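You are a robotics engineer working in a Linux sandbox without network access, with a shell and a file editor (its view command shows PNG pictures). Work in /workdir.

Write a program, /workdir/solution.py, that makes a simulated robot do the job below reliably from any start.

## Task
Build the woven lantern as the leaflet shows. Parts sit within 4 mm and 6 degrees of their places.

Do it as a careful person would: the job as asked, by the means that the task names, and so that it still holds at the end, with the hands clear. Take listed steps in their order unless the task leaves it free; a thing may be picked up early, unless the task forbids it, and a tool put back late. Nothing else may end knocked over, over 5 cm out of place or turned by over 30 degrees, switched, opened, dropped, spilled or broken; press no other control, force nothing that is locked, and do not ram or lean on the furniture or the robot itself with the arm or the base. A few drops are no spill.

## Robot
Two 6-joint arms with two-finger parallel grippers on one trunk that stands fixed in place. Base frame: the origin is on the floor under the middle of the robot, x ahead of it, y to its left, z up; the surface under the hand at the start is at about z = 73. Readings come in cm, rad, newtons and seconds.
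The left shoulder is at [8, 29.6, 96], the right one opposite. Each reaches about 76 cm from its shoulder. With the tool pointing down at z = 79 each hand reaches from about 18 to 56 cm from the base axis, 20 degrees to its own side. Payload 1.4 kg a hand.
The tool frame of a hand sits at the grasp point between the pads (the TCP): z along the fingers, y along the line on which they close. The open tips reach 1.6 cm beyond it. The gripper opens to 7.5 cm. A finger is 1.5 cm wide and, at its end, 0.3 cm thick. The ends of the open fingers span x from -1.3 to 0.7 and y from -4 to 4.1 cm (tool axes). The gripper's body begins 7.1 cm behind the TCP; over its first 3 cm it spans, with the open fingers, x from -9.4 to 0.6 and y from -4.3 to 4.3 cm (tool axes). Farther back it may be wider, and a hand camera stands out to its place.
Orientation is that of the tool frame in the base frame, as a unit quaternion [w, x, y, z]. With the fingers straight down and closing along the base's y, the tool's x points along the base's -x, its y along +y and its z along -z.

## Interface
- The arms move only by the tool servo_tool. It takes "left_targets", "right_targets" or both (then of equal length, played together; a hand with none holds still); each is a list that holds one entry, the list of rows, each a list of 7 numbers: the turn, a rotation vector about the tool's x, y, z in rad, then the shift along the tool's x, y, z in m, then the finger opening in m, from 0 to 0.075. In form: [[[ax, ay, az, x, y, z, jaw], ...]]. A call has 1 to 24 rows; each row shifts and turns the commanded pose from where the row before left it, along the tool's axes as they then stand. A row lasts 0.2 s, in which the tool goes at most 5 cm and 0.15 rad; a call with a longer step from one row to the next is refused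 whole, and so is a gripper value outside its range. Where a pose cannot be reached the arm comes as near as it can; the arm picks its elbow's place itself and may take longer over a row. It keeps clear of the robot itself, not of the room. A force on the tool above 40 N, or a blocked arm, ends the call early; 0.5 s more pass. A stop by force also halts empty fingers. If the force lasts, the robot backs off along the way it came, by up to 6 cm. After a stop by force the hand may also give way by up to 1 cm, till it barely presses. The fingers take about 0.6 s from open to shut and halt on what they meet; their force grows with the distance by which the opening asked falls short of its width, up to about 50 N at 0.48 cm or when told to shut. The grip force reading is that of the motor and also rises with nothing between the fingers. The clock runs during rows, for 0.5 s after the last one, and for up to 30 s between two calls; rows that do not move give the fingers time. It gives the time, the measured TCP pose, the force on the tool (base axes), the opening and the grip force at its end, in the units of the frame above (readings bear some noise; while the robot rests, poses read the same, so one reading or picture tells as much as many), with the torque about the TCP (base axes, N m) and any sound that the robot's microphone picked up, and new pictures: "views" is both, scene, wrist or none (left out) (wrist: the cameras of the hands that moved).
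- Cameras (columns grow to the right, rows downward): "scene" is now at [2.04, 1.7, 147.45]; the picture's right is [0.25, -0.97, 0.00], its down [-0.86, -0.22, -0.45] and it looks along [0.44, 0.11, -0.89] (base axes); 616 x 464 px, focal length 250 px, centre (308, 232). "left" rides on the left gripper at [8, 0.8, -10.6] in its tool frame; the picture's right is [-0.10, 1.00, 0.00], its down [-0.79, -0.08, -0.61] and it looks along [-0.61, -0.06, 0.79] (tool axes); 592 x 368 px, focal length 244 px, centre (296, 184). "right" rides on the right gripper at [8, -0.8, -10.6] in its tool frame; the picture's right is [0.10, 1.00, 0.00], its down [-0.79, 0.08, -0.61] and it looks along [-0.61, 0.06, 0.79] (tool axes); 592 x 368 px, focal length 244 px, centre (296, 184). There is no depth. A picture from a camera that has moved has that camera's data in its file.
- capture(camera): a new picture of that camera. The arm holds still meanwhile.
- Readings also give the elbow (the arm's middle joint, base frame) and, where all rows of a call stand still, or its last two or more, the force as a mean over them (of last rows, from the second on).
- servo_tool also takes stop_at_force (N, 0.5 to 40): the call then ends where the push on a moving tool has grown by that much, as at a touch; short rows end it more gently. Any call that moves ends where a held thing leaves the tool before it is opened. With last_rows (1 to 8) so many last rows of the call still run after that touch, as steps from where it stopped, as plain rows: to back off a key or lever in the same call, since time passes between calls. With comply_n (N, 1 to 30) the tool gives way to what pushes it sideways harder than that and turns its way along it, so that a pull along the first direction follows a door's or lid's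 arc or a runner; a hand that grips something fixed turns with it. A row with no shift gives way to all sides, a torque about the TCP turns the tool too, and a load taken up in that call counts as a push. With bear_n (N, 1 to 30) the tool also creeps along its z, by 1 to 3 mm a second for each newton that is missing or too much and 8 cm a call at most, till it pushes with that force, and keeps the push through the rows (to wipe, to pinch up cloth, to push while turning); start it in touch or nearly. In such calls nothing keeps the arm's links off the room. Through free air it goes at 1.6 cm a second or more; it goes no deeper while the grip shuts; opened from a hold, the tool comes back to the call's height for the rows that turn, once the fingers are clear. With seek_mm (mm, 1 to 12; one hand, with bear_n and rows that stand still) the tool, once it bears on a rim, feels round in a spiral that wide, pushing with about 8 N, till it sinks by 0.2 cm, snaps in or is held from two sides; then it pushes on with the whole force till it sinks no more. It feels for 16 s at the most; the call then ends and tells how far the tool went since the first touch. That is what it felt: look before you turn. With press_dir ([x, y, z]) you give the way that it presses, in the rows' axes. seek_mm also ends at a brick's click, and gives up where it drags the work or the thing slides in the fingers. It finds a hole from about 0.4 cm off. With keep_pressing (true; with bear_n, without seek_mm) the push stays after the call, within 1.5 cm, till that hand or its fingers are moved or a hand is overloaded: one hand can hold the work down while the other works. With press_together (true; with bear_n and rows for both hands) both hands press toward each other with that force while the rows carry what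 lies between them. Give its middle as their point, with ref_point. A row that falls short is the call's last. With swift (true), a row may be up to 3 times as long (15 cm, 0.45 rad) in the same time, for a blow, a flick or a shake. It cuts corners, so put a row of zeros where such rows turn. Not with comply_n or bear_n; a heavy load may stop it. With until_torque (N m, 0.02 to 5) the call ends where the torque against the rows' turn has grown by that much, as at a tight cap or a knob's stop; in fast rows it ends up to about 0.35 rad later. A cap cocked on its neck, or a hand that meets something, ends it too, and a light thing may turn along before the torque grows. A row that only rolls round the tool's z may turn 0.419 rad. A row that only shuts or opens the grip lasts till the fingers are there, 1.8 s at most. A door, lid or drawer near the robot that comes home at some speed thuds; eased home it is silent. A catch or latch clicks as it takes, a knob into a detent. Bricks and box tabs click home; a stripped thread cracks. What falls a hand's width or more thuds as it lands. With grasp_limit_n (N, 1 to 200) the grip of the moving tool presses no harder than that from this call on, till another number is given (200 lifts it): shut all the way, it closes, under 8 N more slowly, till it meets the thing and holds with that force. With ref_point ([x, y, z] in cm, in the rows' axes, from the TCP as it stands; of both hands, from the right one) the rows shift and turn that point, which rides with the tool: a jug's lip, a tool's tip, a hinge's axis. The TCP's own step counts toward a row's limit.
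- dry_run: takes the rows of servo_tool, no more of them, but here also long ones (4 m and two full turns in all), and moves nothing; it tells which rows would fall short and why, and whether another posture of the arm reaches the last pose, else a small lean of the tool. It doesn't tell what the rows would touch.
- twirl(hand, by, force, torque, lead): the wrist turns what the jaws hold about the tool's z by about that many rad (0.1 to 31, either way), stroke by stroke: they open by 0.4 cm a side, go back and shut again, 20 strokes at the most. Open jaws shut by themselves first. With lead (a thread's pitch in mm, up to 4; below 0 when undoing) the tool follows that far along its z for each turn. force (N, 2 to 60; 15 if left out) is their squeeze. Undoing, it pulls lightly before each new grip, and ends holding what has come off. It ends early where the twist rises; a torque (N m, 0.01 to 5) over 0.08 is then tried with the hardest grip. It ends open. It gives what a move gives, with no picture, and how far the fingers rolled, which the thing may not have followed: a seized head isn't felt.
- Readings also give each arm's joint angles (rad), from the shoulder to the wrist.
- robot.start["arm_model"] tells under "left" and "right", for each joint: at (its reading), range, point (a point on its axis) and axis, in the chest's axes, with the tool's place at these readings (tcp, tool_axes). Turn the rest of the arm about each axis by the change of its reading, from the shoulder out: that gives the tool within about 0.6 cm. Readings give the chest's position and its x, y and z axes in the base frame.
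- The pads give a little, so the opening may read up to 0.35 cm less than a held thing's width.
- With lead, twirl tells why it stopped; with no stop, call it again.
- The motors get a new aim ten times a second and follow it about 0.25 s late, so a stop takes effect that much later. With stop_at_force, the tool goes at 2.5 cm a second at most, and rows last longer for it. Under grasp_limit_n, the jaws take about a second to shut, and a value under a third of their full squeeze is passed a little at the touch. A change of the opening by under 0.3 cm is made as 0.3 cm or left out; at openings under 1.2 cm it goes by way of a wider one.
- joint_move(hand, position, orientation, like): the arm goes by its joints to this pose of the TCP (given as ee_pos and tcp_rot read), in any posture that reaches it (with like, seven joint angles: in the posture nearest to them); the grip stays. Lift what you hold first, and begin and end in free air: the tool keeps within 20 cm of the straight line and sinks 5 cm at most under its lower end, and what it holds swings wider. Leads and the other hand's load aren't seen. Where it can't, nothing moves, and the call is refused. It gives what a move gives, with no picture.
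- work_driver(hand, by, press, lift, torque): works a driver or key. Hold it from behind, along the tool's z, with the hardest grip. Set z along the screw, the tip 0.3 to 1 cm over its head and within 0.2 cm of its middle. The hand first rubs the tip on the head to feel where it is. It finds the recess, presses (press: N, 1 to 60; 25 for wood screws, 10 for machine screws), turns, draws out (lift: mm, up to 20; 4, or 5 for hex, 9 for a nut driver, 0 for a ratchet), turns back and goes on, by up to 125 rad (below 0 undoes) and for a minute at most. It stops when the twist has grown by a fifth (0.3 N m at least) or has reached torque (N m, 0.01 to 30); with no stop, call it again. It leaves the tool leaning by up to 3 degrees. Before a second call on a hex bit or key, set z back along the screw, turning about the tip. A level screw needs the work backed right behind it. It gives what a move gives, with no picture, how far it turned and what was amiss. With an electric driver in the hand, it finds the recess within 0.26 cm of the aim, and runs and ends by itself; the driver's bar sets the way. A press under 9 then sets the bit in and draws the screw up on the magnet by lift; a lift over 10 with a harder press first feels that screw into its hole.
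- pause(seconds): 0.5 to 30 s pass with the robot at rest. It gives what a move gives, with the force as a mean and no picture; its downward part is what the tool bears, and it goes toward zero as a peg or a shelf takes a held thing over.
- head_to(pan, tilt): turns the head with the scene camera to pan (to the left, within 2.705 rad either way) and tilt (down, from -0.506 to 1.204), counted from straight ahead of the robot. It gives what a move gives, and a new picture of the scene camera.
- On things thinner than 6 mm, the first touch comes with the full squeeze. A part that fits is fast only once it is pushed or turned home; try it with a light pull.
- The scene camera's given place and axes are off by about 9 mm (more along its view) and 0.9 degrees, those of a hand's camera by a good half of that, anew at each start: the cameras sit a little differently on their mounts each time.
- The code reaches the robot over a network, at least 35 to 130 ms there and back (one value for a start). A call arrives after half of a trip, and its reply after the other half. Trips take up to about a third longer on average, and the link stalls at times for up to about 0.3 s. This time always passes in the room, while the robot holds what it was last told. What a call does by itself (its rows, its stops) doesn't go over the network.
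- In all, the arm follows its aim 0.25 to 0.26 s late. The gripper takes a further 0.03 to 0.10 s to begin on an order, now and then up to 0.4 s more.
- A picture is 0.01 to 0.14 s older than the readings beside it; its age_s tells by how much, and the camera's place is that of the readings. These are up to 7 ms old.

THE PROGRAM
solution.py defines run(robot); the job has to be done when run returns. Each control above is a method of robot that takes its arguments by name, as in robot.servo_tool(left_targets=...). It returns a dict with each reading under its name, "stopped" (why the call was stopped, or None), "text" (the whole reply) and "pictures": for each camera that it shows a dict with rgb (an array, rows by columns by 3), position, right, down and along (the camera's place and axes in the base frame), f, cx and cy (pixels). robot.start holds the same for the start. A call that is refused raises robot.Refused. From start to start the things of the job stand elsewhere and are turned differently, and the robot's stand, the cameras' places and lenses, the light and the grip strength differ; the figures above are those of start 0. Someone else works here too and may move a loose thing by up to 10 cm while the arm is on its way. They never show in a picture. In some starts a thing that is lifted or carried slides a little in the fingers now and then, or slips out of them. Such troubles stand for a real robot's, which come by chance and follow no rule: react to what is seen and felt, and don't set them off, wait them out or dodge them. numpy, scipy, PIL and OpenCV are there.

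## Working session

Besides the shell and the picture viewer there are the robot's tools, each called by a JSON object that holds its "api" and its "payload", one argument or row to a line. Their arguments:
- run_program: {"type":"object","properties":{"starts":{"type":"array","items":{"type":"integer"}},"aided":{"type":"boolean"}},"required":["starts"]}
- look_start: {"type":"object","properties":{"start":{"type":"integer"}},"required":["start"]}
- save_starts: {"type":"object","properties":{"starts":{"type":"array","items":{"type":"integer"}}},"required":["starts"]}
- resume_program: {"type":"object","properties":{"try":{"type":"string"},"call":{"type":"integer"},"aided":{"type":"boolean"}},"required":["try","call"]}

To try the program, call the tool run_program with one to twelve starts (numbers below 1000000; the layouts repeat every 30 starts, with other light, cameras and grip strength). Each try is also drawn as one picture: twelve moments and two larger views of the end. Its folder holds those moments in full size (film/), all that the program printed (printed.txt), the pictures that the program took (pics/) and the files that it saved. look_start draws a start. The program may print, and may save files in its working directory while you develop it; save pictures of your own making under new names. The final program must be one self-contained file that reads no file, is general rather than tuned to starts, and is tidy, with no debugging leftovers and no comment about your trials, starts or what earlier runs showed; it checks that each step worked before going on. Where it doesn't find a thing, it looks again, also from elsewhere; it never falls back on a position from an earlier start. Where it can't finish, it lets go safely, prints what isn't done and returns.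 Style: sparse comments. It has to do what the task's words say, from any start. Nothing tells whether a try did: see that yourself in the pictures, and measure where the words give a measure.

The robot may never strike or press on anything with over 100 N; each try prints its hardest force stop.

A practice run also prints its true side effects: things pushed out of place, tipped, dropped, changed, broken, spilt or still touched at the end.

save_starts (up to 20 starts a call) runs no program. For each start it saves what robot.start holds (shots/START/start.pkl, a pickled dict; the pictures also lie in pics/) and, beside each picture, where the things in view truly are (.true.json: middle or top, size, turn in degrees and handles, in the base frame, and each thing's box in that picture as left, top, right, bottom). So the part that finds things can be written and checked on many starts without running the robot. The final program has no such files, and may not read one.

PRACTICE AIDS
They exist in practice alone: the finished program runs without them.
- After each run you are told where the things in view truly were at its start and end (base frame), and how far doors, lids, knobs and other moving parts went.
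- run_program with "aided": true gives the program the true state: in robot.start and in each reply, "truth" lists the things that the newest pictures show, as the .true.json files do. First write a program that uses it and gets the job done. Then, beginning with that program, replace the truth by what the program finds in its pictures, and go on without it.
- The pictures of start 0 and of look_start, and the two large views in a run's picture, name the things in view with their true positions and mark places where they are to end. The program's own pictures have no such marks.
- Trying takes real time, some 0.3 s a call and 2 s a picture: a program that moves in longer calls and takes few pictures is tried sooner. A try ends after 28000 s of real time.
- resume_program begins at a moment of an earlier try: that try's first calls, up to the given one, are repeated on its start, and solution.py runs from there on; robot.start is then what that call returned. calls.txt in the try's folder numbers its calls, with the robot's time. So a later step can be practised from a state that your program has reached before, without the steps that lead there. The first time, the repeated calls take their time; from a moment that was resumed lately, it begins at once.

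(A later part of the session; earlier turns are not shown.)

```bash
cd /workdir && cat src/c_view2.py src/c_view3.py src/d_room.py
```

```text
def caneness(view):
    return np.clip((view.cane / (view.rgb[..., 1] + 8) - 0.05) / 0.17, 0, 1)


def rib_score(view, image, tops, tips):
    """How well ribs with these ends match the picture: along their length, at the top and at the tip."""
    down = unit(tips - tops)[..., None, :]
    tops, tips = tops[..., None, :], tips[..., None, :]

    def mean(P):
        values = view.look(image, P)
        return np.nansum(values, -1) / np.maximum(np.isfinite(values).sum(-1), 1)

    def facing(end, side):
        face = RIB_R * np.cross(side, down)
        return end + face * np.sign(np.sum(face * (view.eye - end), -1, keepdims=True))

    body = tops + down * np.linspace(0.5, np.linalg.norm(tips - tops, axis=-1).max() - 0.5, 16)[:, None]
    side, steps = unit(np.cross(down, body - view.eye)), np.array([0.15, 0.35, 0.6])[:, None] * down
    length = sum(mean(body + 0.2 * s * side) - mean(body + 0.62 * s * side) for s in (-1, 1)) / 2
    top, tip = facing(tops, side[..., :1, :]), facing(tips, side[..., -1:, :])
    return length, mean(top + steps) - mean(top - steps), mean(tip - 2 * steps) - mean(tip + 2 * steps)


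def rib_outline(shown, top=True):
    """The outline of a rib whose origin is its tip, from `shown` cm above the tip upward."""
    def outline(view, eye, reach):
        face = unit(eye * [1, 1, 0])
        side, out = np.cross(Z, face), level(heading(face) + np.linspace(-0.8, 0.8, 7))
        axis = np.linspace(shown + 0.6, RIB_LEN - 2.5, 30)[:, None] * Z
        for s in (-1, 1):
            yield view.cane, 8, axis + s * RIB_R * side, Z + 0 * axis, -s * side + 0 * axis
        if top:
            yield view.rgb[..., 2], 12, (RIB_R - 0.07) * out + RIB_LEN * Z, np.cross(Z, out), Z + 0 * out
        if shown == 0:
            yield view.cane, 8, (RIB_R - 0.03) * out + 0.1 * Z, np.cross(Z, out), Z + 0 * out
    return outline


def upright(tip, top, like=np.eye(3)):
    """The pose of a rib from its ends, turned as little as may be from the axes `like`."""
    up = unit(top - tip)
    axis = np.cross(like[:, 2], up)
    return pose(tip, turn(unit(axis + 1e-12) * np.arctan2(np.linalg.norm(axis), like[:, 2] @ up)) @ like)


def find_standing_rib(view, rib, reach=1.4):
    """The pose of a rib whose tip is known, as at the bottom of a hole, and how sure that is."""
    lean = np.mgrid[-reach:reach + 0.01:0.07, -reach:reach + 0.01:0.07].reshape(2, -1).T
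    tip, tops = rib[:3, 3], apply(rib, np.c_[lean, np.full(len(lean), RIB_LEN)])
    length, top, _ = rib_score(view, caneness(view), tops, (tops + tip) / 2)
    best = np.argmax(length + top - 0.3 * np.linalg.norm(lean, axis=1))
    guess = upright(tip, tops[best], rib[:3, :3])
    T = fit_outline([view], guess, rib_outline(5), (4, 3, 2), [0.02] * 3 + [0.1, 0.1, 0.01])[0]
    return T, min(length[best] + top[best], 2 * length[best] + 0.5)


def find_held_rib(view, tool, held):
    """The rib's pose in the tool frame, looked for round the pose `held`, and the fit's quality."""
    swing, slide, across = np.mgrid[-0.3:0.3:0.008, -1.6:1.61:0.1, -0.02:0.021:0.008].reshape(3, -1)
    up = Rotation.from_rotvec(np.c_[across, swing, 0 * swing]).apply(held[:3, 2])
    tops = apply(held, (RIB_LEN - 1) * Z) + (1 + slide[:, None]) * up
    image = caneness(view)
    image[:80] *= np.clip(view.red[:80] / 30 - 2, 0, 1)
    ends = apply(tool, tops), apply(tool, tops - RIB_LEN * up)
    length, top, tip = rib_score(view, image, *ends)
    lighter = rib_score(view, -1.6 * np.log(view.red + 20), *ends)[1]
    top = np.tanh(1.3 * np.maximum(top, lighter)) - 0.25 * np.minimum(np.abs(slide), 0.4)
    best = np.argmax(length + top + tip - 0.5 * np.abs(swing) - 0.15 * slide)
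    guess = tool @ upright(tops[best] - RIB_LEN * up[best], tops[best], held[:3, :3])
    T, _, quality = fit_outline([view], guess, rib_outline(0, False), (3, 2, 2), [0.02] * 3 + [0.03] * 3,
                                (RIB_LEN - 1) * Z)
    return inv(tool) @ T, min(quality, tip[best])


def find_offered_rib(views, rib):
    """The pose of a rib that the other hand holds out, from pictures of its free end, and how sure that is."""
    images = [caneness(view) for view in views]

    def scores(tops):
        return np.mean([rib_score(view, image, tops, tops - 5 * rib[:3, 2]) for view, image in zip(views, images)], 0)

    tops = apply(rib, np.mgrid[-2.5:2.51:0.12, -2.5:2.51:0.12, 0:1].reshape(3, -1).T + (RIB_LEN - 1.5) * Z)
    tops = tops[scores(tops)[0].argmax()] + np.arange(-1, 4, 0.1)[:, None] * rib[:3, 2]
    length, top, _ = scores(tops)
    best = np.argmax(length + top)
    guess = shifted(rib, tops[best] - apply(rib, RIB_LEN * Z))
    T = fit_outline(views, guess, rib_outline(8, False), (6, 4, 3, 2), [0.05] * 3 + [0.3] * 3, (RIB_LEN - 1) * Z)[0]
    return T @ pose(((tops[best] - apply(T, RIB_LEN * Z)) @ T[:3, 2]) * Z), length[best] + top[best]


def find_hole(view, hole):
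    grid = hole + np.mgrid[-1:1.01:0.1, -1:1.01:0.1, 0:1].reshape(3, -1).T[:, None]
    contrast = np.nanmean(np.nan_to_num(view.look(view.red, grid + 0.7 * around(12)), nan=100), 1)
    contrast -= np.nan_to_num(view.look(view.red, grid + 0.25 * around(6)), nan=255).mean(1)
    outline = lambda *_: [(view.red, 25, *rim(np.zeros(3), HOLE_R, 24))]
    T, _, quality = fit_outline([view], pose(grid[contrast.argmax(), 0]), outline, (3, 2, 2), [1e-4] * 3 + [0.3, 0.3, 1e-3])
    return T[:3, 3], quality


class Shape:
    """A round part: all that lies within `skin` of its profile, a chain of (radius, height) points.

    Its tint is its colour against the table's, on a log scale; the mix of colours rises at its edge.
    """

    def __init__(self, profile, skin, tint, mix=(-1, 1, 0)):
        self.profile, self.skin, self.tint, self.mix = np.array(profile, float), skin, tint, np.float32(mix)
        self.radius, self.height = self.profile.max(0) + skin

    def hoops(self, step):
        return np.vstack([line(a, b, step)[:-1] for a, b in zip(self.profile, self.profile[1:])] + [self.profile[-1]])

    def distance(self, P):
        flat = np.stack([np.linalg.norm(P[..., :2], axis=-1), P[..., 2]], -1)
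        return np.min([rod(a, b, self.skin)(flat) for a, b in zip(self.profile, self.profile[1:])], 0)

    def solid(self, T):
        return lambda P: self.distance(apply(inv(T), P))

    def balls(self, T):
        P = np.vstack([z * Z + r * around(int(5 * r) + 1) for r, z in self.hoops(2.5)])
        return np.c_[apply(T, P), np.full(len(P), self.skin + 0.1)]

    def edges(self, eye, n=64, step=3.0):
        """Points of the silhouette, tangents, and directions that lead off the part."""
        r, z = self.hoops(min(step, self.radius / 2)).T[..., None, None]
        centres = (r * around(n) + z * Z).reshape(-1, 3)
        along, ray = np.cross(Z, centres), unit(centres - eye)
        off = unit(np.cross(along, ray) + 1e-9)
        P, along, ray, off = (np.r_[a, b] for a, b in ((centres, centres), (along, along), (ray, ray), (off, -off)))
        P = P + self.skin * off
        depths = line(-2 * self.radius - 2, 2 * self.radius + 2, 0.3)[:, None, None]
        seen = self.distance(P + depths * ray).min(0) > -0.015
        seen &= self.distance(P + 0.25 * off + depths * ray).min(0) > 0.15
        return P[seen], unit(along[seen] + 1e-9), off[seen]

    def outline(self, view, eye, reach):
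        yield (view.rgb @ self.mix, 10, *self.edges(eye))

    def template(self, eye):
        """Points that lie just inside the silhouette, and points just outside it."""
        P, _, off = self.edges(eye, 32)
        return P - (0.7 if self.profile[-1, 0] < 1 else 0.3) * off, P + 0.7 * off


def band(k, *looks):
    return Shape([(6.93 - 0.513 * k, 0.26), (6.52 - 0.513 * k, 2.64)], 0.255, *looks)


SHAPES = {
    "foot": Shape([(0.1, 0.2), (7.8, 0.2), (7.8, 1.8), (0.1, 1.8)], 0.2, (0.3, -0.1, -0.15)),
    "candle": Shape([(0.1, 0.15), (1.75, 0.15), (1.75, 4.85), (0.1, 4.85)], 0.15, (0.55, 0.35, 0.42), (-0.3, 0, -0.7)),
    "black band": band(0, (-1, -1.08, -1.04), (0, 1, 0)),
    "wide openwork band": band(1, (0.38, 0.14, 0.08)),
    "striped band": band(2, (0.02, -0.22, -0.29)),
    "narrow openwork band": band(3, (0.35, 0.1, 0.04)),
    "red band": band(4, (0.06, -0.68, -0.67)),
    "crown": Shape([(4.38, 0.27), (4.1, 1.8), (3.4, 2.35), (0.1, 2.43)], 0.27, (-0.8, -0.95, -0.88), (0, 1, 0)),
}
STACK = list(SHAPES)[2:]


def spots_in(x0, x1, y0, y1, step):
    return np.mgrid[x0:x1:step, y0:y1:step, TABLE:TABLE + 1].reshape(3, -1).T


def matcher(view, tint):
    """A function that picks the spot where a thing of this tint best fills some points and leaves others bare."""
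    def unlike(colour):
        amiss = colour - tint
        return 0.6 * np.maximum(np.abs(amiss.mean(-1)) - 0.12, 0) + 3 * np.maximum(amiss.std(-1) - 0.04, 0)

    in_the_way = view.thing * np.clip(1.5 - 6 * unlike(view.tint), 0.5, 1.5)
    image = np.dstack([np.isfinite(view.thing), view.thing, in_the_way, view.tint])
    image = np.pad(np.nan_to_num(image).astype(np.float32), ((1, 1), (1, 1), (0, 0)))

    def mean(P):
        u = np.clip(view.pixel(P) + 1.5, 0, np.array(image.shape[1::-1]) - 1).astype(int)
        means = image[u[..., 1], u[..., 0]].mean(1)
        return means[:, 1:] / np.maximum(means[:, :1], 0.01), np.minimum(means[:, 0] / 0.6, 1)

    def best(spots, inside, outside):
        (filled, known), (bare, also_known) = mean(spots[:, None] + inside), mean(spots[:, None] + outside)
        score = (filled[:, 0] - bare[:, 1] - unlike(filled[:, 2:])) * known * also_known
        return score.max(), spots[score.argmax()]

    return best


def find_part(view, shape, near, reach):
    """The pose of a round part that lies on the table near a place, and how well it matches."""
    x, y, _ = spot = near[:3, 3]
    best = matcher(view, shape.tint)
    for width in (reach, 1):
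        score, spot = best(spots_in(x - width, x + width, y - width, y + width, 0.2), *shape.template(view.eye - spot))
        x, y, _ = spot
    T = fit_outline([view], pose(spot), shape.outline, (8, 5, 4, 3), [0.005] * 3 + [1, 1, 0.3])[0]
    return pose(T[:3, 3]), score


def find_held_part(view, shape, T):
    T, _, quality = fit_outline([view], T, shape.outline, (16, 10, 6, 4, 3, 3), [0.1] * 3 + [1] * 3, shape.height / 2 * Z)
    return T, quality


def search_table(view, names):
    """The poses of those parts that are seen; no two are given the same place."""
    matches, tile = [], spots_in(0, 12, 0, 12, 0.4) * [1, 1, 0]
    for name in names:
        best = matcher(view, SHAPES[name].tint)
        for corner in spots_in(14, 74, -54, 78, 12):
            inside, outside = SHAPES[name].template(view.eye - corner - [6, 6, 0])
            if len(inside) > 8:
                matches.append((*best(corner + tile, inside, outside), name))
    found = {}
    for score, spot, name in sorted(matches, key=lambda match: -match[0]):
        apart = all(np.linalg.norm(spot - T[:3, 3]) > SHAPES[other].radius for other, T in found.items())
        if score > 0.6 and apart and name not in found:
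            found[name] = pose(spot)
    return found


def search_rack(view):
    corners = np.sign(around(8)[1::2])
    border = np.vstack([line(a, b, 0.25) for a, b in zip(corners, np.roll(corners, 1, 0))])
    inside, outside = border * (RACK_BLOCK - 0.8) + 3 * Z, border * (RACK_PLATE + 1.5) + Z
    score, spot = matcher(view, (0.55, 0.22, 0.08))(spots_in(25, 65, -40, 40, 0.5), inside, outside)
    return pose([*spot[:2], RACK_TOP]) if score > 0.4 else None


def search_leaflet(view):
    """The leaflet's pose: the origin is in the middle of its lower edge, x toward its back."""
    up = np.linspace(1, 10, 10)[:, None] * LEAFLET_UP
    edges = (line(-20 * Y, 20 * Y, 1.2), Y, -LEAFLET_UP), (21 * Y + up, LEAFLET_UP, Y), (-21 * Y + up, LEAFLET_UP, -Y)
    P, along, out = (np.vstack([edge[i] + (i > 0) * 0 * edge[0] for edge in edges]) for i in range(3))
    best, spots, matches = matcher(view, (0.5, 0.3, 0.42)), spots_in(44, 72, -10, 55, 0.7), []
    for yaw in np.arange(-0.6, 0.61, 0.04):
        R = turn(yaw * Z)
        matches.append((*best(spots, (P - 0.9 * out) @ R.T, (P + 1.2 * out) @ R.T), R))
    score, spot, R = max(matches, key=lambda match: match[0])
    outline = lambda *_: [(-view.red, 20, P, along, out)]
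    return fit_outline([view], pose(spot, R), outline, (4, 3), [1e-4, 1e-4, 0.1, 1, 1, 1e-3])[0] if score > 0.4 else None


def rod(a, b, radius):
    def distance(P):
        u = np.clip(np.sum((P - a) * (b - a), -1) / np.sum((b - a) ** 2, -1), 0, 1)
        return np.linalg.norm(P - a - u[..., None] * (b - a), axis=-1) - radius
    return distance


def beyond(d):
    return np.linalg.norm(np.maximum(d, 0), axis=-1) + np.minimum(d.max(-1), 0)


def box(T, half):
    return lambda P: beyond(np.abs(apply(inv(T), P)) - half)


def drum(centre, radius, top):
    return lambda P: beyond(np.stack([np.linalg.norm(P[..., :2] - centre[:2], axis=-1) - radius, P[..., 2] - top], -1))


def leaflet_solid(T):
    board, stand = box(T @ pose([10, 0, 13]), [10.5, 21.5, 14]), T[:3, :3] @ np.cross(LEAFLET_UP, Y)
    return lambda P: np.maximum(board(P), (P - T[:3, 3]) @ stand - 0.5)


def cloud(centres, radii):
    def distance(P):
        squares = np.sum(P ** 2, -1)[..., None] - 2 * P @ centres.T + np.sum(centres ** 2, 1)
        return np.min(np.sqrt(np.maximum(squares, 0)) - radii, -1)
    return distance


def moved(balls, T):
    balls = np.asarray(balls)
    return np.c_[apply(T, balls[:, :3]), balls[:, 3]]


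def rib_balls(rib):
    return np.c_[apply(rib, line(0 * Z, RIB_LEN * Z, 0.75)), np.full(26, RIB_R)]


def rib_solid(rib):
    return rod(rib[:3, 3], apply(rib, (RIB_LEN - RIB_R) * Z), RIB_R + 0.05)


def shortest_way(start, goal, clearance, margin, low, high):
    """Corners of a path in joint space that keeps the margin, but for its ends, where there may be less."""
    ends = np.array([start, goal])
    at_ends = clearance(ends)

    def free(q):
        from_ends = np.linalg.norm((q[:, None] - ends) * LEVER, axis=-1)
        return clearance(q) >= np.minimum(margin, np.min(at_ends - 0.15 + 0.12 * from_ends, 1))

    def passable(a, b):
        steps = line(a * LEVER, b * LEVER, 1.0) / LEVER
        return free(steps[::5]).all() and free(steps).all()

    if passable(start, goal):
        return [start, goal]
    random, nodes, known = np.random.default_rng(0), ends, {(0, 1): False}
    for width in (6, 10, 14, 20, 26):
        along = np.clip(random.uniform(-0.25, 1.25, (90, 1)), 0, 1)
        new = np.clip(start + along * (goal - start) + random.normal(size=(90, 6)) * width / np.maximum(LEVER, 30), low, high)
        nodes = np.vstack([nodes, new[clearance(new) > margin]])
        cost = np.linalg.norm((nodes[:, None] - nodes) * LEVER, axis=-1) + 4
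        for (i, j), good in known.items():
            cost[i, j] = cost[j, i] = cost[i, j] * good
        for _ in range(250):
            before = dijkstra(cost, indices=1, return_predecessors=True)[1]
            if before[0] < 0:
                break
            way = [0]
            while way[-1] != 1:
                way.append(before[way[-1]])
            for i, j in map(sorted, zip(way, way[1:])):
                if (i, j) not in known:
                    known[i, j] = passable(nodes[i], nodes[j])
                if not known[i, j]:
                    cost[i, j] = cost[j, i] = 0
                    break
            else:
                return list(nodes[way])
    raise Trouble("there is no free way for the arm")
```

```bash
cd /workdir && cat src/e_hand.py src/f_calib.py
```

```text
class Hand:
    """Moves one arm in true poses and keeps it clear of the room's solids."""

    def __init__(self, robot, side, solids):
        self.robot, self.side, self.solids = robot, side, solids
        self.arm = Arm(robot.start, side)
        self.take(robot.start)
        self.aim, self.jaw, self.first_gap = self.read, 7.5, self.gap
        self.table = table_colour(robot.start["pictures"][side])
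        self.nominal_mount = inv(self.arm.fk(self.read)) @ View(robot.start["pictures"][side]).T
        self.mount, self.other, self.calibrated = self.nominal_mount, None, False
        self.hold(None, None)

    def hold(self, name, held):
        """Notes what is in the fingers, and its pose in the tool frame."""
        self.holds, self.held = name, held
        self.load = NO_BALLS if name is None else rib_balls(held) if name == "rib" else SHAPES[name].balls(held)

    def check_hold(self):
        if self.holds and abs(self.gap - self.jaw) < 0.25:
            name = self.holds
            self.hold(None, None)
            raise Trouble(f"the {name} is not in the fingers")

    def take(self, reply):
        self.reply = reply
        self.read = np.array(reply[self.side + "_joint angles"])[JOINTS]
        self.gap = reply[self.side + "_finger_gap"]
        self.force = np.array(reply[self.side + "_contact_force"])

    @property
    def q(self):
        return self.arm.true_angles(self.read)

    @property
    def T(self):
        return self.arm.fk(self.q)

    def clearance(self, q, ignore=(), jaw=None, load=None):
        own = hand_balls(self.gap if jaw is None else jaw)
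        P, radii = self.arm.balls(q, np.vstack([own, self.load if load is None else load]))
        solids = [solid for name, solid in self.solids.items() if name not in ignore]
        if "arm" not in ignore:
            solids.append(cloud(*self.other.arm.balls(self.other.q, np.vstack([COARSE_HAND, self.other.load[::3]]))))
        room = np.min([(solid(P) - radii).min(-1) for solid in solids], 0)
        return np.minimum(room, self.from_body(q, P, radii))

    def from_body(self, q, P, radii):
        """How far the hand is from the trunk and the upper arm, less what the robot keeps clear itself."""
        joints, P = self.arm.skeleton(q)[1][..., None, :], P[..., 10:, :]
        shoulder = rod(self.arm.point[0] - 3 * Z, self.arm.point[0] + 3 * Z, 6.5)
        upper_arm = rod(joints[..., 1, :, :], joints[..., 2, :, :], 5.3)
        return np.min([(part(P) - radii[10:]).min(-1) for part in (PLATE, shoulder, upper_arm)], 0) - 0.8

    def play(self, aims, jaw=None, step=4.5, rest=0, picture=False):
        """Runs through commanded joint angles."""
        self.jaw = self.jaw if jaw is None else float(np.clip(jaw, 0, 7.5))
        rows, last = [], self.aim
        for aim in aims:
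            fine = self.arm.fk(np.linspace(last, aim, 9))
            sizes = np.linalg.norm([offset(a, b).reshape(2, 3) for a, b in zip(fine, fine[1:])], axis=2)
            poses = self.arm.fk(np.linspace(last, aim, int(8 * np.max(sizes / [min(0.135, step / 20), step])) + 2))
            rows += [offset(pose(), inv(a) @ b) * [1, 1, 1, 0.01, 0.01, 0.01] for a, b in zip(poses, poses[1:])]
            last = aim
        rows = [[*map(float, row), self.jaw / 100] for row in rows + [np.zeros(6)] * rest]
        for i in range(0, len(rows), 24):
            views = "wrist" if picture and i + 24 >= len(rows) else "none"
            self.take(self.robot.servo_tool(**{self.side + "_targets": [rows[i:i + 24]]}, views=views))
            self.aim = self.read
            self.check_hold()
            if self.reply["stopped"] or "out of reach" in self.reply["text"]:
                raise Trouble(f"the {self.side} arm was held up")
        self.aim = last

    def travel(self, q, margin=2.0, ignore=(), **options):
        """Goes to these angles round whatever stands in the way."""
        low, high = (self.arm.range + [0.15, -0.15]).T
        way = shortest_way(self.q, q, lambda q: self.clearance(q, ignore), margin, low, high)
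        aims = [self.arm.read_angles(corner) for corner in way[1:]]
        self.play(np.repeat(aims, 2, axis=0), **options)

    def glide(self, goal, **options):
        """Goes straight to a pose."""
        start, q, aims = self.T, self.q, []
        lead, way = self.aim - self.read, offset(start, goal)
        for u in line(0, 1, 1.5 / (np.linalg.norm(way * [20, 20, 20, 1, 1, 1]) + 0.1))[1:]:
            q = self.arm.ik(nudged(start, u * way), q, 0.01)
            if q is None:
                raise Trouble("a pose is out of reach")
            aims.append(self.arm.read_angles(q) + lead * (1 - u))
        self.play(aims, **options)

    def nudge(self, step, **options):
        """Moves the command by a small turn about the TCP and a shift."""
        T, P, A = self.arm.skeleton(self.q)
        J = np.r_[A.T, np.cross(A, T[:3, 3] - P).T] * [[20], [20], [20], [1], [1], [1]]
        dq = np.linalg.solve(J.T @ J + 0.5 * np.eye(6), J.T @ (step * [20, 20, 20, 1, 1, 1]))
        self.play([self.aim + dq], **options)

    def correction(self, goal, point):
        """The step that brings a point of the tool to its place in the goal; its attitude matters less."""
        T = self.T
        spin = offset(T, goal)[:3]
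        spin *= max(0, 1 - 0.006 / (np.linalg.norm(spin) + 1e-9))
        return np.r_[spin, apply(goal, point) - apply(T, point) - np.cross(spin, T[:3, :3] @ point)]

    def settle(self, goal, within=0.2, point=np.zeros(3), tries=4):
        for _ in range(tries):
            if np.linalg.norm(apply(goal, point) - apply(self.T, point)) < within:
                break
            self.nudge(0.8 * self.correction(goal, point))

    def judge(self, poses, ignore=(), jaw=None, load=None):
        """The least clearance over these poses, from the joints' ends too, or None if one is out of reach."""
        qs = [None]
        for T in poses:
            qs.append(self.arm.ik(T, qs[-1]))
            if qs[-1] is None:
                return None
        qs = np.array(qs[1:])
        return min(self.clearance(qs, ignore, jaw, load).min(), 12 * np.abs(qs[..., None] - self.arm.range).min())

    def choose(self, options, enough, ignore=(), jaw=None, load=None):
        """From (cost, poses, result) options, the result with the best clearance less cost, and that clearance."""
        best = -np.inf, None, -np.inf
        for cost, poses, result in sorted(options, key=lambda option: option[0]):
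            if enough - cost <= best[0]:
                break
            room = self.judge(poses, ignore, jaw, load)
            if room is not None and min(room, enough) - cost > best[0]:
                best = min(room, enough) - cost, result, room
        return best[1:]

    def go(self, goal, **options):
        q = self.arm.ik(goal)
        if q is None:
            raise Trouble("a pose is out of reach")
        self.travel(q, **options)

    def grip(self, jaw):
        self.play([], jaw, rest=3)

    def let_go(self, jaw):
        self.hold(None, None)
        self.grip(jaw)

    def rise(self, shift, **options):
        """Backs off by a shift; at the end of the arm's reach the fingers swing outward as they go."""
        axis = np.cross(level(self.arm.bearing(self.T[:3, 3])), Z)
        for swing in (0, 0.05, 0.1, 0.2, 0.3):
            goal = nudged(self.T, np.r_[swing * axis, shift])
            if self.arm.ik(goal, self.q, 0.03) is not None:
                return self.glide(goal, step=1.5, **options)

    def park(self):
        if np.abs(self.read - PARKED).max() > 0.1:
            self.travel(self.arm.true_angles(PARKED))

    def view(self, hidden=None):
        """The newest picture; with hidden balls given, the fingers are masked as well."""
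        pictures = self.reply["pictures"]
        if self.side not in pictures:
            pictures = self.robot.capture(camera=self.side)["pictures"]
        hidden = () if hidden is None else np.vstack([hidden, moved(hand_balls(self.gap), self.T)])
        return View(pictures[self.side], self.T @ self.mount, self.table, hidden)


PARKED = np.array([-1.4, 0.02, 1.68, 1.4, 1.57, 0])
NO_BALLS = np.zeros((0, 4))
PLATE = box(pose([0, 0, 84.7]), [15, 42, 2.8])
COARSE_HAND = np.array([(0, 0, -0.5, 2.5), (-3, 0, -4, 4), (-4.4, 0, -8, 6.8), (-4.4, 0, -15, 4), (7, 0, -12, 3.5)])


class Sighting:
    """The steps that tell where the things and the hands truly are."""

    def furnish(self):
        """Builds the room's solids from what is known."""
        self.solids.clear()
        self.solids["table"] = lambda P: P[..., 2] - TABLE
        self.solids["sill"] = lambda P: 82 - P[..., 0]
        self.solids["leaflet"] = leaflet_solid(self.leaflet)
        self.solids["foot"] = drum(self.foot[:3, 3], FOOT_R, FOOT_TOP + 0.2)
        self.solids["ring"] = drum(self.foot[:3, 3], 2.4, RING_TOP + 5.7 * ("candle" in self.placed))
        self.solids["block"] = box(self.rack @ pose(-2.5 * Z), RACK_PLATE + 2.5 * Z)
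        self.solids.update({("rack", slot): rib_solid(self.racked(slot)) for slot in self.slots})
        self.solids.update({("rib", hole): rib_solid(self.planted(hole)) for hole in self.holes})
        self.solids.update({name: SHAPES[name].solid(self.seat(name)) for name in self.placed})
        self.solids.update({name: SHAPES[name].solid(T) for name, T in self.at.items()})

    def scene_views(self):
        for hand in self.hands:
            hand.park()
        for pan, tilt in ((0.25, 1.0), (0, 1.1), (0.5, 0.9)):
            view = View(self.robot.head_to(pan=pan, tilt=tilt)["pictures"]["scene"])
            view.T = shifted(view.T, self.scene_error)
            yield view

    def get_bearings(self):
        """Finds everything with the scene camera, then calibrates the left hand on the foot and the rack."""
        self.scene_error = np.zeros(3)
        for view in self.scene_views():
            found, rack, leaflet = search_table(view, SHAPES), search_rack(view), search_leaflet(view)
            if "foot" in found and rack is not None and leaflet is not None:
                break
        else:
            raise Trouble("the foot, the rack or the leaflet is not to be seen")
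        self.foot, self.rack, self.leaflet = shifted(found.pop("foot"), (FOOT_TOP - TABLE) * Z), rack, leaflet
        self.at, seen = found, self.foot
        self.furnish()
        self.foot, self.rack = self.calibrate_hand(self.left, [
            (self.foot, find_foot, ((0, 0, 17), (0.7, 0.35, 14), (0, 0.6, 16), (-0.7, 0.35, 14))),
            (self.rack, find_rack, ((0, 0.3, 20), (0.5, 0.6, 19)))], [0.02, 1, 1])
        self.scene_error = offset(seen, self.foot)[3:]
        self.note("bearings", self.foot[:3, 3], self.rack[:3, 3], self.scene_error, list(found))
        self.leaflet = shifted(leaflet, self.scene_error)
        self.at = {name: shifted(T, self.scene_error) for name, T in found.items()}
        self.furnish()

    def ready(self, hand):
        """Makes way for this hand, and calibrates it on the rack before its first use."""
        hand.other.park()
        if not hand.calibrated:
            views = (0, 0.15, 22), (0.7, 0.45, 19), (0, 0.7, 20), (-0.7, 0.45, 19)
            self.calibrate_hand(hand, [(self.rack, find_rack, views)], [0.002, 0.05, 0.05])

    def calibrate_hand(self, hand, marks, doubt):
        """Looks at marks, given as (pose, finder, views), from several sides; returns their poses."""
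        fingers = fit_fingers(View(self.robot.start["pictures"][hand.side], hand.nominal_mount), hand.first_gap)
        hand.mount, sightings, poses = inv(fingers[0]) @ hand.nominal_mount, [], [mark[0] for mark in marks]
        for mark, (_, find, views) in enumerate(marks):
            for yaw, tilt, distance in views:
                if self.look_at(hand, poses[mark][:3, 3], yaw, tilt, distance):
                    view = hand.view()
                    T, information, quality = find(view, poses[mark])
                    self.note("sight", hand.side, mark, offset(poses[mark], T), quality)
                    if quality > 0.5:
                        sightings.append((mark, hand.read, view.T, T, information))
                        hand.mount, poses, misfit = calibrate(hand.arm, hand.nominal_mount, fingers, sightings, poses, doubt)
            if 2 * sum(sighting[0] == mark for sighting in sightings) < len(views):
                raise Trouble("the hand's camera does not find the foot or the rack")
        self.note("zero", np.degrees(hand.arm.zero), hand.arm.shift, misfit)
        if misfit > 2.5:
            raise Trouble("the sightings do not agree")
        hand.calibrated = True
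        return poses

    def lookout(self, hand, spot, yaw, tilt, distance, ignore=()):
        """Angles from which the hand's camera sees the spot well, as near as may be to the pose asked."""
        changes = np.mgrid[-1.6:1.61:0.4, -0.8:0.81:0.2, 0:13:4].reshape(3, -1).T
        screens = [solid for name, solid in self.solids.items() if name not in ignore and name[0] not in ("rib", "rack")]
        for swing, more, farther in changes[np.argsort(np.abs(changes) @ [1.1, 1.3, 0.07], kind="stable")]:
            R = attitude(hand.arm.bearing(spot) + yaw + swing, tilt + more)
            T = pose(spot - R @ [-2, 0, distance + farther], R)
            sight = line(spot + 2 * Z, (T @ hand.mount)[:3, 3], 1.0)[4:]
            if min(solid(sight).min() for solid in screens + [PLATE]) > 1:
                q = hand.arm.ik(T)
                if q is not None and hand.clearance(q, jaw=7.5) > (2 if hand.calibrated else 4):
                    return q
        return None

    def look_at(self, hand, *where):
        q = self.lookout(hand, *where)
        if q is not None:
            hand.travel(q, 1.8 if hand.calibrated else 3.5, jaw=None if hand.holds else 7.5, rest=1, picture=True)
        return q is not None

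    def locate(self, hand, name):
        """Takes a close look at a loose part."""
        for yaw in (0, 0.7):
            if self.look_at(hand, self.at[name][:3, 3], yaw, 0.3, 13, [name]):
                T, score = find_part(hand.view(NO_BALLS), SHAPES[name], self.at[name], 4)
                self.note("locate", hand.side, name, offset(self.at[name], T)[3:], score)
                if score > 0.5:
                    self.at[name] = T
                    return self.furnish()
        del self.at[name]
        self.furnish()
        raise Trouble(f"the {name} is not where it was seen")

    def survey(self, name=None):
        """Looks for all loose parts anew, and for the named one from other places too."""
        names = [other for other in list(SHAPES)[1:] if other not in self.placed]

        def search(view):
            found = search_table(view, names)
            self.at.update({n: T for n, T in found.items() if self.solids["foot"](T[:3, 3]) > 0})
            self.furnish()
            self.note("survey", {n: T[:2, 3] for n, T in found.items()})
            return name is None or name in self.at

        if any(map(search, self.scene_views())):
            return
        names = [name]
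        for spot in [np.array([x, y, TABLE]) for x in (20, 58, 40) for y in (15, 35, 55, -10, -30)]:
            hand = self.left if spot[1] > 0 else self.right
            hand.other.park()
            if self.look_at(hand, spot, 0, 0.2, 22) and search(hand.view(NO_BALLS)):
                return
        raise Trouble(f"the {name} is nowhere to be seen")

    def refind_foot(self):
        self.ready(self.left)
        for yaw in (0, 0.7, -0.7):
            if self.look_at(self.left, self.foot[:3, 3], yaw, 0.3, 20, list(SHAPES) + ["ring"]):
                T, _, quality = find_foot(self.left.view(), self.foot, 11)
                self.note("foot", offset(self.foot, turned_like(T, self.foot)), quality)
                if quality > 0.4:
                    yaw = heading(turned_like(T, self.foot)[:3, 0])
                    self.foot = pose([*T[:2, 3], FOOT_TOP], turn(yaw * Z))
                    return self.furnish()
        raise Trouble("the foot is not to be seen")
```

```bash
cd /workdir && cat src/g_ribs.py src/i_job.py src/x_log.py src/y_base.py
```

```text
def top_grip(slant):
    """A rib's pose in the frame of a tool that holds it by its top, its tip slanted toward the camera."""
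    R = attitude(0, slant).T
    return pose(np.array([-0.2, 0, 0.3]) - (RIB_LEN - 1.1) * R[:, 2], R)


class Ribs:
    """The steps that carry the ribs from the rack to the foot. Only the left hand plants them."""

    def racked(self, slot):
        return pose(apply(self.rack, RACK_HOLES[slot] - RACK_DEPTH * Z))

    def planted(self, hole, lean=LEAN + 0.04):
        """The pose of a rib that stands in this hole of the foot."""
        out = self.foot[:3, :3] @ around(8)[hole]
        return pose(self.foot[:3, 3] + HOLE_CIRCLE * out, turn(lean * np.cross(out, Z))) @ pose(-HOLE_DEPTH * Z)

    def top_grips(self, hand):
        """Grips on a rib's top, the best first. The left camera has to see the rib's tip."""
        if hand is self.right:
            return [top_grip(slant) for slant in np.radians([30, 38, 22, 46])]
        camera = View(self.robot.start["pictures"]["left"], hand.mount)
        grips = [top_grip(slant) for slant in np.radians(np.arange(25, 10, -0.5))]
        return [min(grips, key=lambda held: abs(camera.pixel(held[:3, 3])[1] - row)) for row in (36, 27, 20)]

    def draw_plan(self, hand, slot, rib):
        """The poses above, on and after the grip of a rib in the rack, with that grip; and their clearance."""
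        bearing, options = hand.arm.bearing(rib[:3, 3]), []
        steps = pose(3.3 * Z, turn(-0.04 * Y)), pose(), pose(3.8 * Z, turn(-0.045 * Y))
        for rank, held in enumerate(self.top_grips(hand)):
            for yaw in np.radians([0, 12, -12, 25, -25, 40, -40]):
                poses = [rib @ pose(R=turn((bearing + yaw) * Z)) @ step @ inv(held) for step in steps]
                options.append((0.6 * abs(yaw) + 0.15 * rank, poses, (*poses, held)))
        return hand.choose(options, 1.2, [("rack", slot), "arm"], 2.8)

    def add_rib(self):
        if not self.left.holds and not self.right.holds:
            self.fetch_rib()
        if self.left.holds and not self.good_grip:
            self.hand_over(self.left)
        if self.right.holds:
            self.hand_over(self.right)
        shoulder = self.left.arm.point[0]
        self.plant_rib(max(set(range(8)) - self.holes, key=lambda hole: np.linalg.norm(self.planted(hole)[:3, 3] - shoulder)))

    def fetch_rib(self):
        for least in (0.7, 0.3):
            for hand in self.hands:
                for slot in sorted(self.slots, key=lambda slot: np.linalg.norm(self.racked(slot)[:3, 3] - hand.arm.point[0])):
                    if self.draw_plan(hand, slot, self.racked(slot))[1] > least:
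                        return self.draw_rib(hand, slot)
        raise Trouble("no rib is in reach")

    def draw_rib(self, hand, slot):
        self.ready(hand)
        first = self.draw_plan(hand, slot, self.racked(slot))[0]
        if first is None:
            raise Trouble("a rib is out of reach")
        hand.go(first[0], jaw=2.8, rest=1, picture=True)
        rib, sure = find_standing_rib(hand.view(), self.racked(slot))
        self.note("rack", hand.side, slot, apply(rib, RIB_LEN * Z) - self.racked(slot)[:3, 3], sure)
        if sure < 0.9:
            raise Trouble("a rib is not in its place in the rack")
        _, grip, lifted, held = self.draw_plan(hand, slot, rib)[0] or first
        self.grasp_rib(hand, grip, held)
        self.slots.remove(slot)
        self.furnish()
        hand.glide(lifted, step=1.2)

    def grasp_rib(self, hand, grip, held):
        hand.glide(grip, step=1.5)
        hand.settle(grip, 0.15)
        hand.grip(0)
        if not 0.4 < hand.gap < 1:
            hand.grip(2.8)
            raise Trouble("the fingers missed a rib")
        hand.hold("rib", shifted(held, (inv(hand.T) @ grip)[:3, 3] * [1, 0, 1]))
        self.good_grip = True

    def meeting(self, giver):
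        """How a rib is held out to the other hand: the giver's pose, the taker's poses and the taker's grip."""
        taker, best = giver.other, (0, None)
        held, across = self.top_grips(taker)[0], np.sign(taker.arm.point[0, 1])
        spins = [pose(R=turn(angle * Z)) for angle in np.radians(np.arange(0, 360, 20))]
        for swing, rise, x in itertools.product((0, 0.4, -0.4), (0, 0.4, -0.4), (34, 40)):
            up = np.cos(rise) * level(across * (np.pi / 2 + swing)) + np.sin(rise) * Z
            rib = upright([x, 0, 107] - RIB_LEN / 2 * up, [x, 0, 107] + RIB_LEN / 2 * up)
            offers = [rib @ spin @ pose(RIB_LEN * Z, turn(np.pi * X)) @ inv(giver.held) for spin in spins]
            offer, room = giver.choose([(0, [T, shifted(T, -4 * up)], T) for T in offers], 4, ["arm"])
            if room > best[0]:
                steps = [(pose(7 * Z, turn(s * 0.6 * Z)), pose(3.5 * Z), pose()) for s in (-1, 1)]
                takes = [[rib @ spin @ step @ inv(held) for step in some] for spin in spins for some in steps]
                take, also = taker.choose([(0, poses, poses) for poses in takes], 4, ["arm"], 2.8)
                best = max(best, (min(room, also), (offer, take, held)), key=lambda option: option[0])
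                if best[0] > 2.5:
                    break
        if best[1] is None:
            raise Trouble("the hands cannot meet")
        return best[1]

    def hand_over(self, giver):
        taker = giver.other
        if not taker.calibrated:
            self.ready(taker)
        self.ready(giver)
        offer, (aside, before, grip), held = self.meeting(giver)
        giver.go(offer, rest=1)
        rib = giver.T @ inv(offer) @ grip @ held
        taker.go(aside, jaw=2.8, rest=1, picture=True)
        views = [taker.view()]
        taker.glide(before, step=2.5, rest=1, picture=True)
        seen, sure = find_offered_rib(views + [taker.view()], rib)
        self.note("offer", giver.side, apply(seen, RIB_LEN * Z) - apply(rib, RIB_LEN * Z), offset(rib, seen)[:3], sure)
        if sure < 0.8:
            raise Trouble("the rib that is held out is not to be seen")
        self.grasp_rib(taker, seen @ inv(held), held)
        giver.let_go(2.8)
        giver.rise(-4 * rib[:3, 2])
        giver.park()

    def hole_options(self, hole):
        """Ways to plant a rib: it hovers with its tip beside the hole, so that the camera sees both."""
        hand, seat = self.left, self.planted(hole, LEAN - 0.01)
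        mouth, bearing = apply(seat, HOLE_DEPTH * Z), hand.arm.bearing(seat[:3, 3])
        others = [solid for name, solid in self.solids.items() if name[0] == "rib" or name == "ring"]
        for yaw in np.radians(np.arange(-60, 61, 10)):
            R = seat[:3, :3] @ turn((bearing + yaw) * Z)
            eye = (pose(mouth, R) @ inv(hand.held) @ hand.mount)[:3, 3]
            sight = (eye - mouth) / ((eye - mouth) @ R[:, 2])
            for side, back in itertools.product((1, -1), (0, 0.06)):
                tip = mouth + 1.3 * sight + 1.35 * side * R[:, 1]
                hover = upright(tip, mouth + 1.3 * sight + R @ [-back * RIB_LEN, 0, RIB_LEN], R)
                lines = np.vstack([line(end + sight, eye, 0.5) for end in (mouth, tip)])
                hidden = any(solid(lines).min() < 0.55 for solid in others)
                poses = [T @ inv(hand.held) for T in (hover, pose(mouth, R @ turn(-back * Y)), pose(seat[:3, 3], R))]
                yield 0.5 * abs(yaw) + 3 * back + hidden, poses, (poses[0], R, back, sight)

    def plant_rib(self, hole):
        hand = self.left
        self.ready(hand)
        expected = apply(self.planted(hole), HOLE_DEPTH * Z)
        for attempt in range(6):
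            choice, room = hand.choose(self.hole_options(hole), 0.7, ["foot", "table"], 1.4, NO_BALLS)
            if choice is None or room < 0:
                break
            hover, R, back, sight = choice
            if attempt:
                hand.glide(hover, step=1, rest=1, picture=True)
            else:
                hand.go(hover, margin=1.5, rest=1, picture=True)
            view = hand.view()
            held, sure = find_held_rib(view, hand.T, hand.held)
            mouth, quality = find_hole(view, expected)
            self.note("over", hole, round(room, 2), mouth - expected, round(quality, 2), held[:3, 3], apply(held, RIB_LEN * Z), round(sure, 2))
            if quality < 0.4 or np.linalg.norm(mouth - expected) > 0.7:
                raise Trouble("a hole of the foot is not in its place")
            if sure < 0.25:
                break
            hand.hold("rib", held)
            aim = mouth + 0.04 * max(attempt - 1, 0) * level(2.4 * attempt)

            def at(height):
                tip = aim + height * R[:, 2] + max(height + 0.2, 0) * (sight - R[:, 2])
                return pose(tip, R @ turn(-back * np.clip(1 + height, 0, 1) * Y)) @ inv(held)

            if self.insert(at, aim, R[:, 2], 2.3) > 1.0:
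                return self.release_rib(hole, mouth - expected)
            hand.glide(at(0.9), step=0.7)
        self.good_grip = False
        raise Trouble("a rib does not go into its hole")

    def insert(self, at, mouth, up, deepest):
        """Lowers the load in short steps along at(height) until it is held up; returns how deep it has got."""
        hand, tip = self.left, self.left.held[:3, 3]
        hand.glide(at(1.15), step=1)
        height = asked = (apply(hand.T, tip) - mouth) @ up
        waits = 0
        while (hand.force @ up < 3.2 or height > 0.6) and height - asked < 0.8 and height > -deepest:
            aside = np.linalg.norm(apply(at(height), tip) - apply(hand.T, tip))
            wait = height > 0.1 and aside > 0.08 + 0.25 * height and waits < 6
            step = 0 if wait else 0.35 if height > 0.7 else 0.25
            gain = 0.6 if height > -0.3 else 0.3
            hand.nudge(offset(at(height), at(height - step)) + gain * hand.correction(at(height), tip))
            height, asked, waits = (apply(hand.T, tip) - mouth) @ up, asked - step, waits + wait
            self.note("   in", round(asked, 2), round(height, 2), apply(hand.T, tip) - apply(at(height), tip), round(hand.force @ up, 1))
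        hand.play([hand.aim + 0.5 * (hand.read - hand.aim)])
        return -height

    def release_rib(self, hole, error):
        """Leans the planted rib straight toward the middle, lets it go and sees that it stands."""
        hand, goal = self.left, shifted(self.planted(hole, LEAN + 0.02), error)
        top, up = apply(hand.held, RIB_LEN * Z), goal[:3, 2]
        for _ in range(5):
            amiss = np.cross(up, np.cross(apply(goal, RIB_LEN * Z) - apply(hand.T, top), up))
            self.note("   top", amiss)
            if np.linalg.norm(amiss) < 0.13:
                break
            hand.nudge(0.8 * np.r_[np.cross(up, amiss) / RIB_LEN, amiss])
        hand.let_go(1.5)
        hand.rise(3.4 * up, rest=1, picture=True)
        rib, sure = find_standing_rib(hand.view(), shifted(self.planted(hole), error), 0.9)
        self.note("stands", hole, apply(rib, RIB_LEN * Z) - apply(self.planted(hole), RIB_LEN * Z) - error, sure)
        if sure < 0.7:
            raise Trouble("a rib does not stand in its hole")
        self.holes.add(hole)
        self.furnish()


class Job(Sighting, Ribs, Parts):
    def __init__(self, robot):
        self.robot = robot
        self.solids = {"things": box(pose([60, 0, 80]), [45, 70, 12]), "leaflet": box(pose([70, 20, 85]), [15, 40, 15])}
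        self.hands = self.left, self.right = Hand(robot, "left", self.solids), Hand(robot, "right", self.solids)
        self.left.other, self.right.other = self.right, self.left
        self.at, self.slots, self.holes, self.placed = {}, set(range(8)), set(), []
        self.good_grip = True

    def build(self):
        self.attempt(self.get_bearings)
        self.attempt(self.add_candle)
        while len(self.holes) < 8:
            self.attempt(self.add_rib)
        for name in STACK:
            self.attempt(self.add_ring, name)
        self.attempt(self.true_up, STACK)

    def attempt(self, step, *args):
        for left in range(5, -1, -1):
            try:
                if left < 5:
                    self.recover()
                return step(*args)
            except (Trouble, self.robot.Refused) as trouble:
                self.note("TROUBLE", step.__name__, trouble)
                if not left:
                    raise Trouble(str(trouble)) from None

    def recover(self):
        """Backs off, and finds out anew where everything is."""
        for hand in self.hands:
            hand.rise(4 * Z)
        if self.left.calibrated:
            for hand in self.hands:
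                if hand.holds in SHAPES:
                    self.set_down(hand)
            self.survey()
            self.refind_foot()

    def withdraw(self):
        for hand in self.hands:
            try:
                hand.rise(4 * Z)
                if hand.holds:
                    self.set_down(hand)
                hand.park()
            except (Trouble, self.robot.Refused) as trouble:
                print(f"The {hand.side} hand could not be drawn back: {trouble}.")


def run(robot):
    job = Job(robot)
    try:
        job.build()
        print("The lantern is built.")
    except Trouble as trouble:
        missing = [name for name in ["candle"] + STACK if name not in job.placed]
        print(f"Not finished: {trouble}. Ribs missing: {8 - len(job.holes)}; parts missing: {', '.join(missing) or 'none'}.")
    job.withdraw()
import pickle, traceback
np.set_printoptions(suppress=True,precision=2,linewidth=170)
OUT=[]
def log(*a):
    if not OUT: OUT.append(open('out.txt','w'))
    print(*a,file=OUT[0]); OUT[0].flush()
class Spy:
    def __init__(s,robot): s.r=robot; s.start=robot.start; s.Refused=robot.Refused; s.L=[robot.start]
    def __getattr__(s,n):
        def call(**k):
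            r=getattr(s.r,n)(**k); s.L.append(r)
            extra=[l for l in r['text'].split('\n') if l and not l.startswith(('left_','right_','chest','head','time','left joints','right joints','Picture','pictures','taken'))]
            if extra or r.get('stopped'): log('  #',len(s.L)-1,n,r.get('stopped'),[e[:200] for e in extra])
            return r
        return call
    def n(s): return len(s.L)-1
    def truth(s,name):
        for r in s.L[::-1]:
            t=[t for t in r.get('truth') or [] if name in t['name']]
            if t: return t
    def save(s): pickle.dump(s.L,open('log.pkl','wb'))
import os
final_run=run
def note(s,*a): log(s.robot.n(),*a)
Job.note=note
_attempt=Job.attempt
def attempt(s,step,*args):
    n=s.robot.n()
    if s.skip and step.__name__ in('get_bearings',) or step.__name__=='add_candle' and 'candle' in s.placed or s.skip and step.__name__=='add_ring' and args[0] in s.placed: return
    d={k:v for k,v in s.__dict__.items() if k not in('robot','solids','left','right','hands','skip')}
    for h in s.hands: d[h.side]={k:v for k,v in h.__dict__.items() if k not in('robot','solids','other','reply')}; d[h.side]['arm']=h.arm.__dict__
    STATES[n]=pickle.dumps(d); log(n,'STEP',step.__name__,*[a for a in args if isinstance(a,str)])
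    return _attempt(s,step,*args)
Job.attempt=attempt; Job.skip=False; STATES={}
_init=Job.__init__
def init(s,robot):
    if RESUME:
        old=pickle.load(open('/workdir/runs/%s/log.pkl'%RESUME[0],'rb'))[:RESUME[1]+1]; now=robot.start; robot.start=old[0]; robot.L=old
        _init(s,robot); STATES.update({k:v for k,v in pickle.load(open('/workdir/runs/%s/states.pkl'%RESUME[0],'rb')).items() if k<=RESUME[1]})
        d=pickle.loads(STATES[RESUME[1]])
        for h in s.hands:
            e=d.pop(h.side); h.arm.__dict__.update(e.pop('arm')); h.__dict__.update(e); h.take(now)
        s.__dict__.update(d); s.skip=True; s.furnish()
    else: _init(s,robot)
Job.__init__=init
def run(robot):
    robot=Spy(robot)
    try: final_run(robot)
    except Exception: log(traceback.format_exc()); print('EXC')
    robot.save(); pickle.dump(STATES,open('states.pkl','wb'))
```

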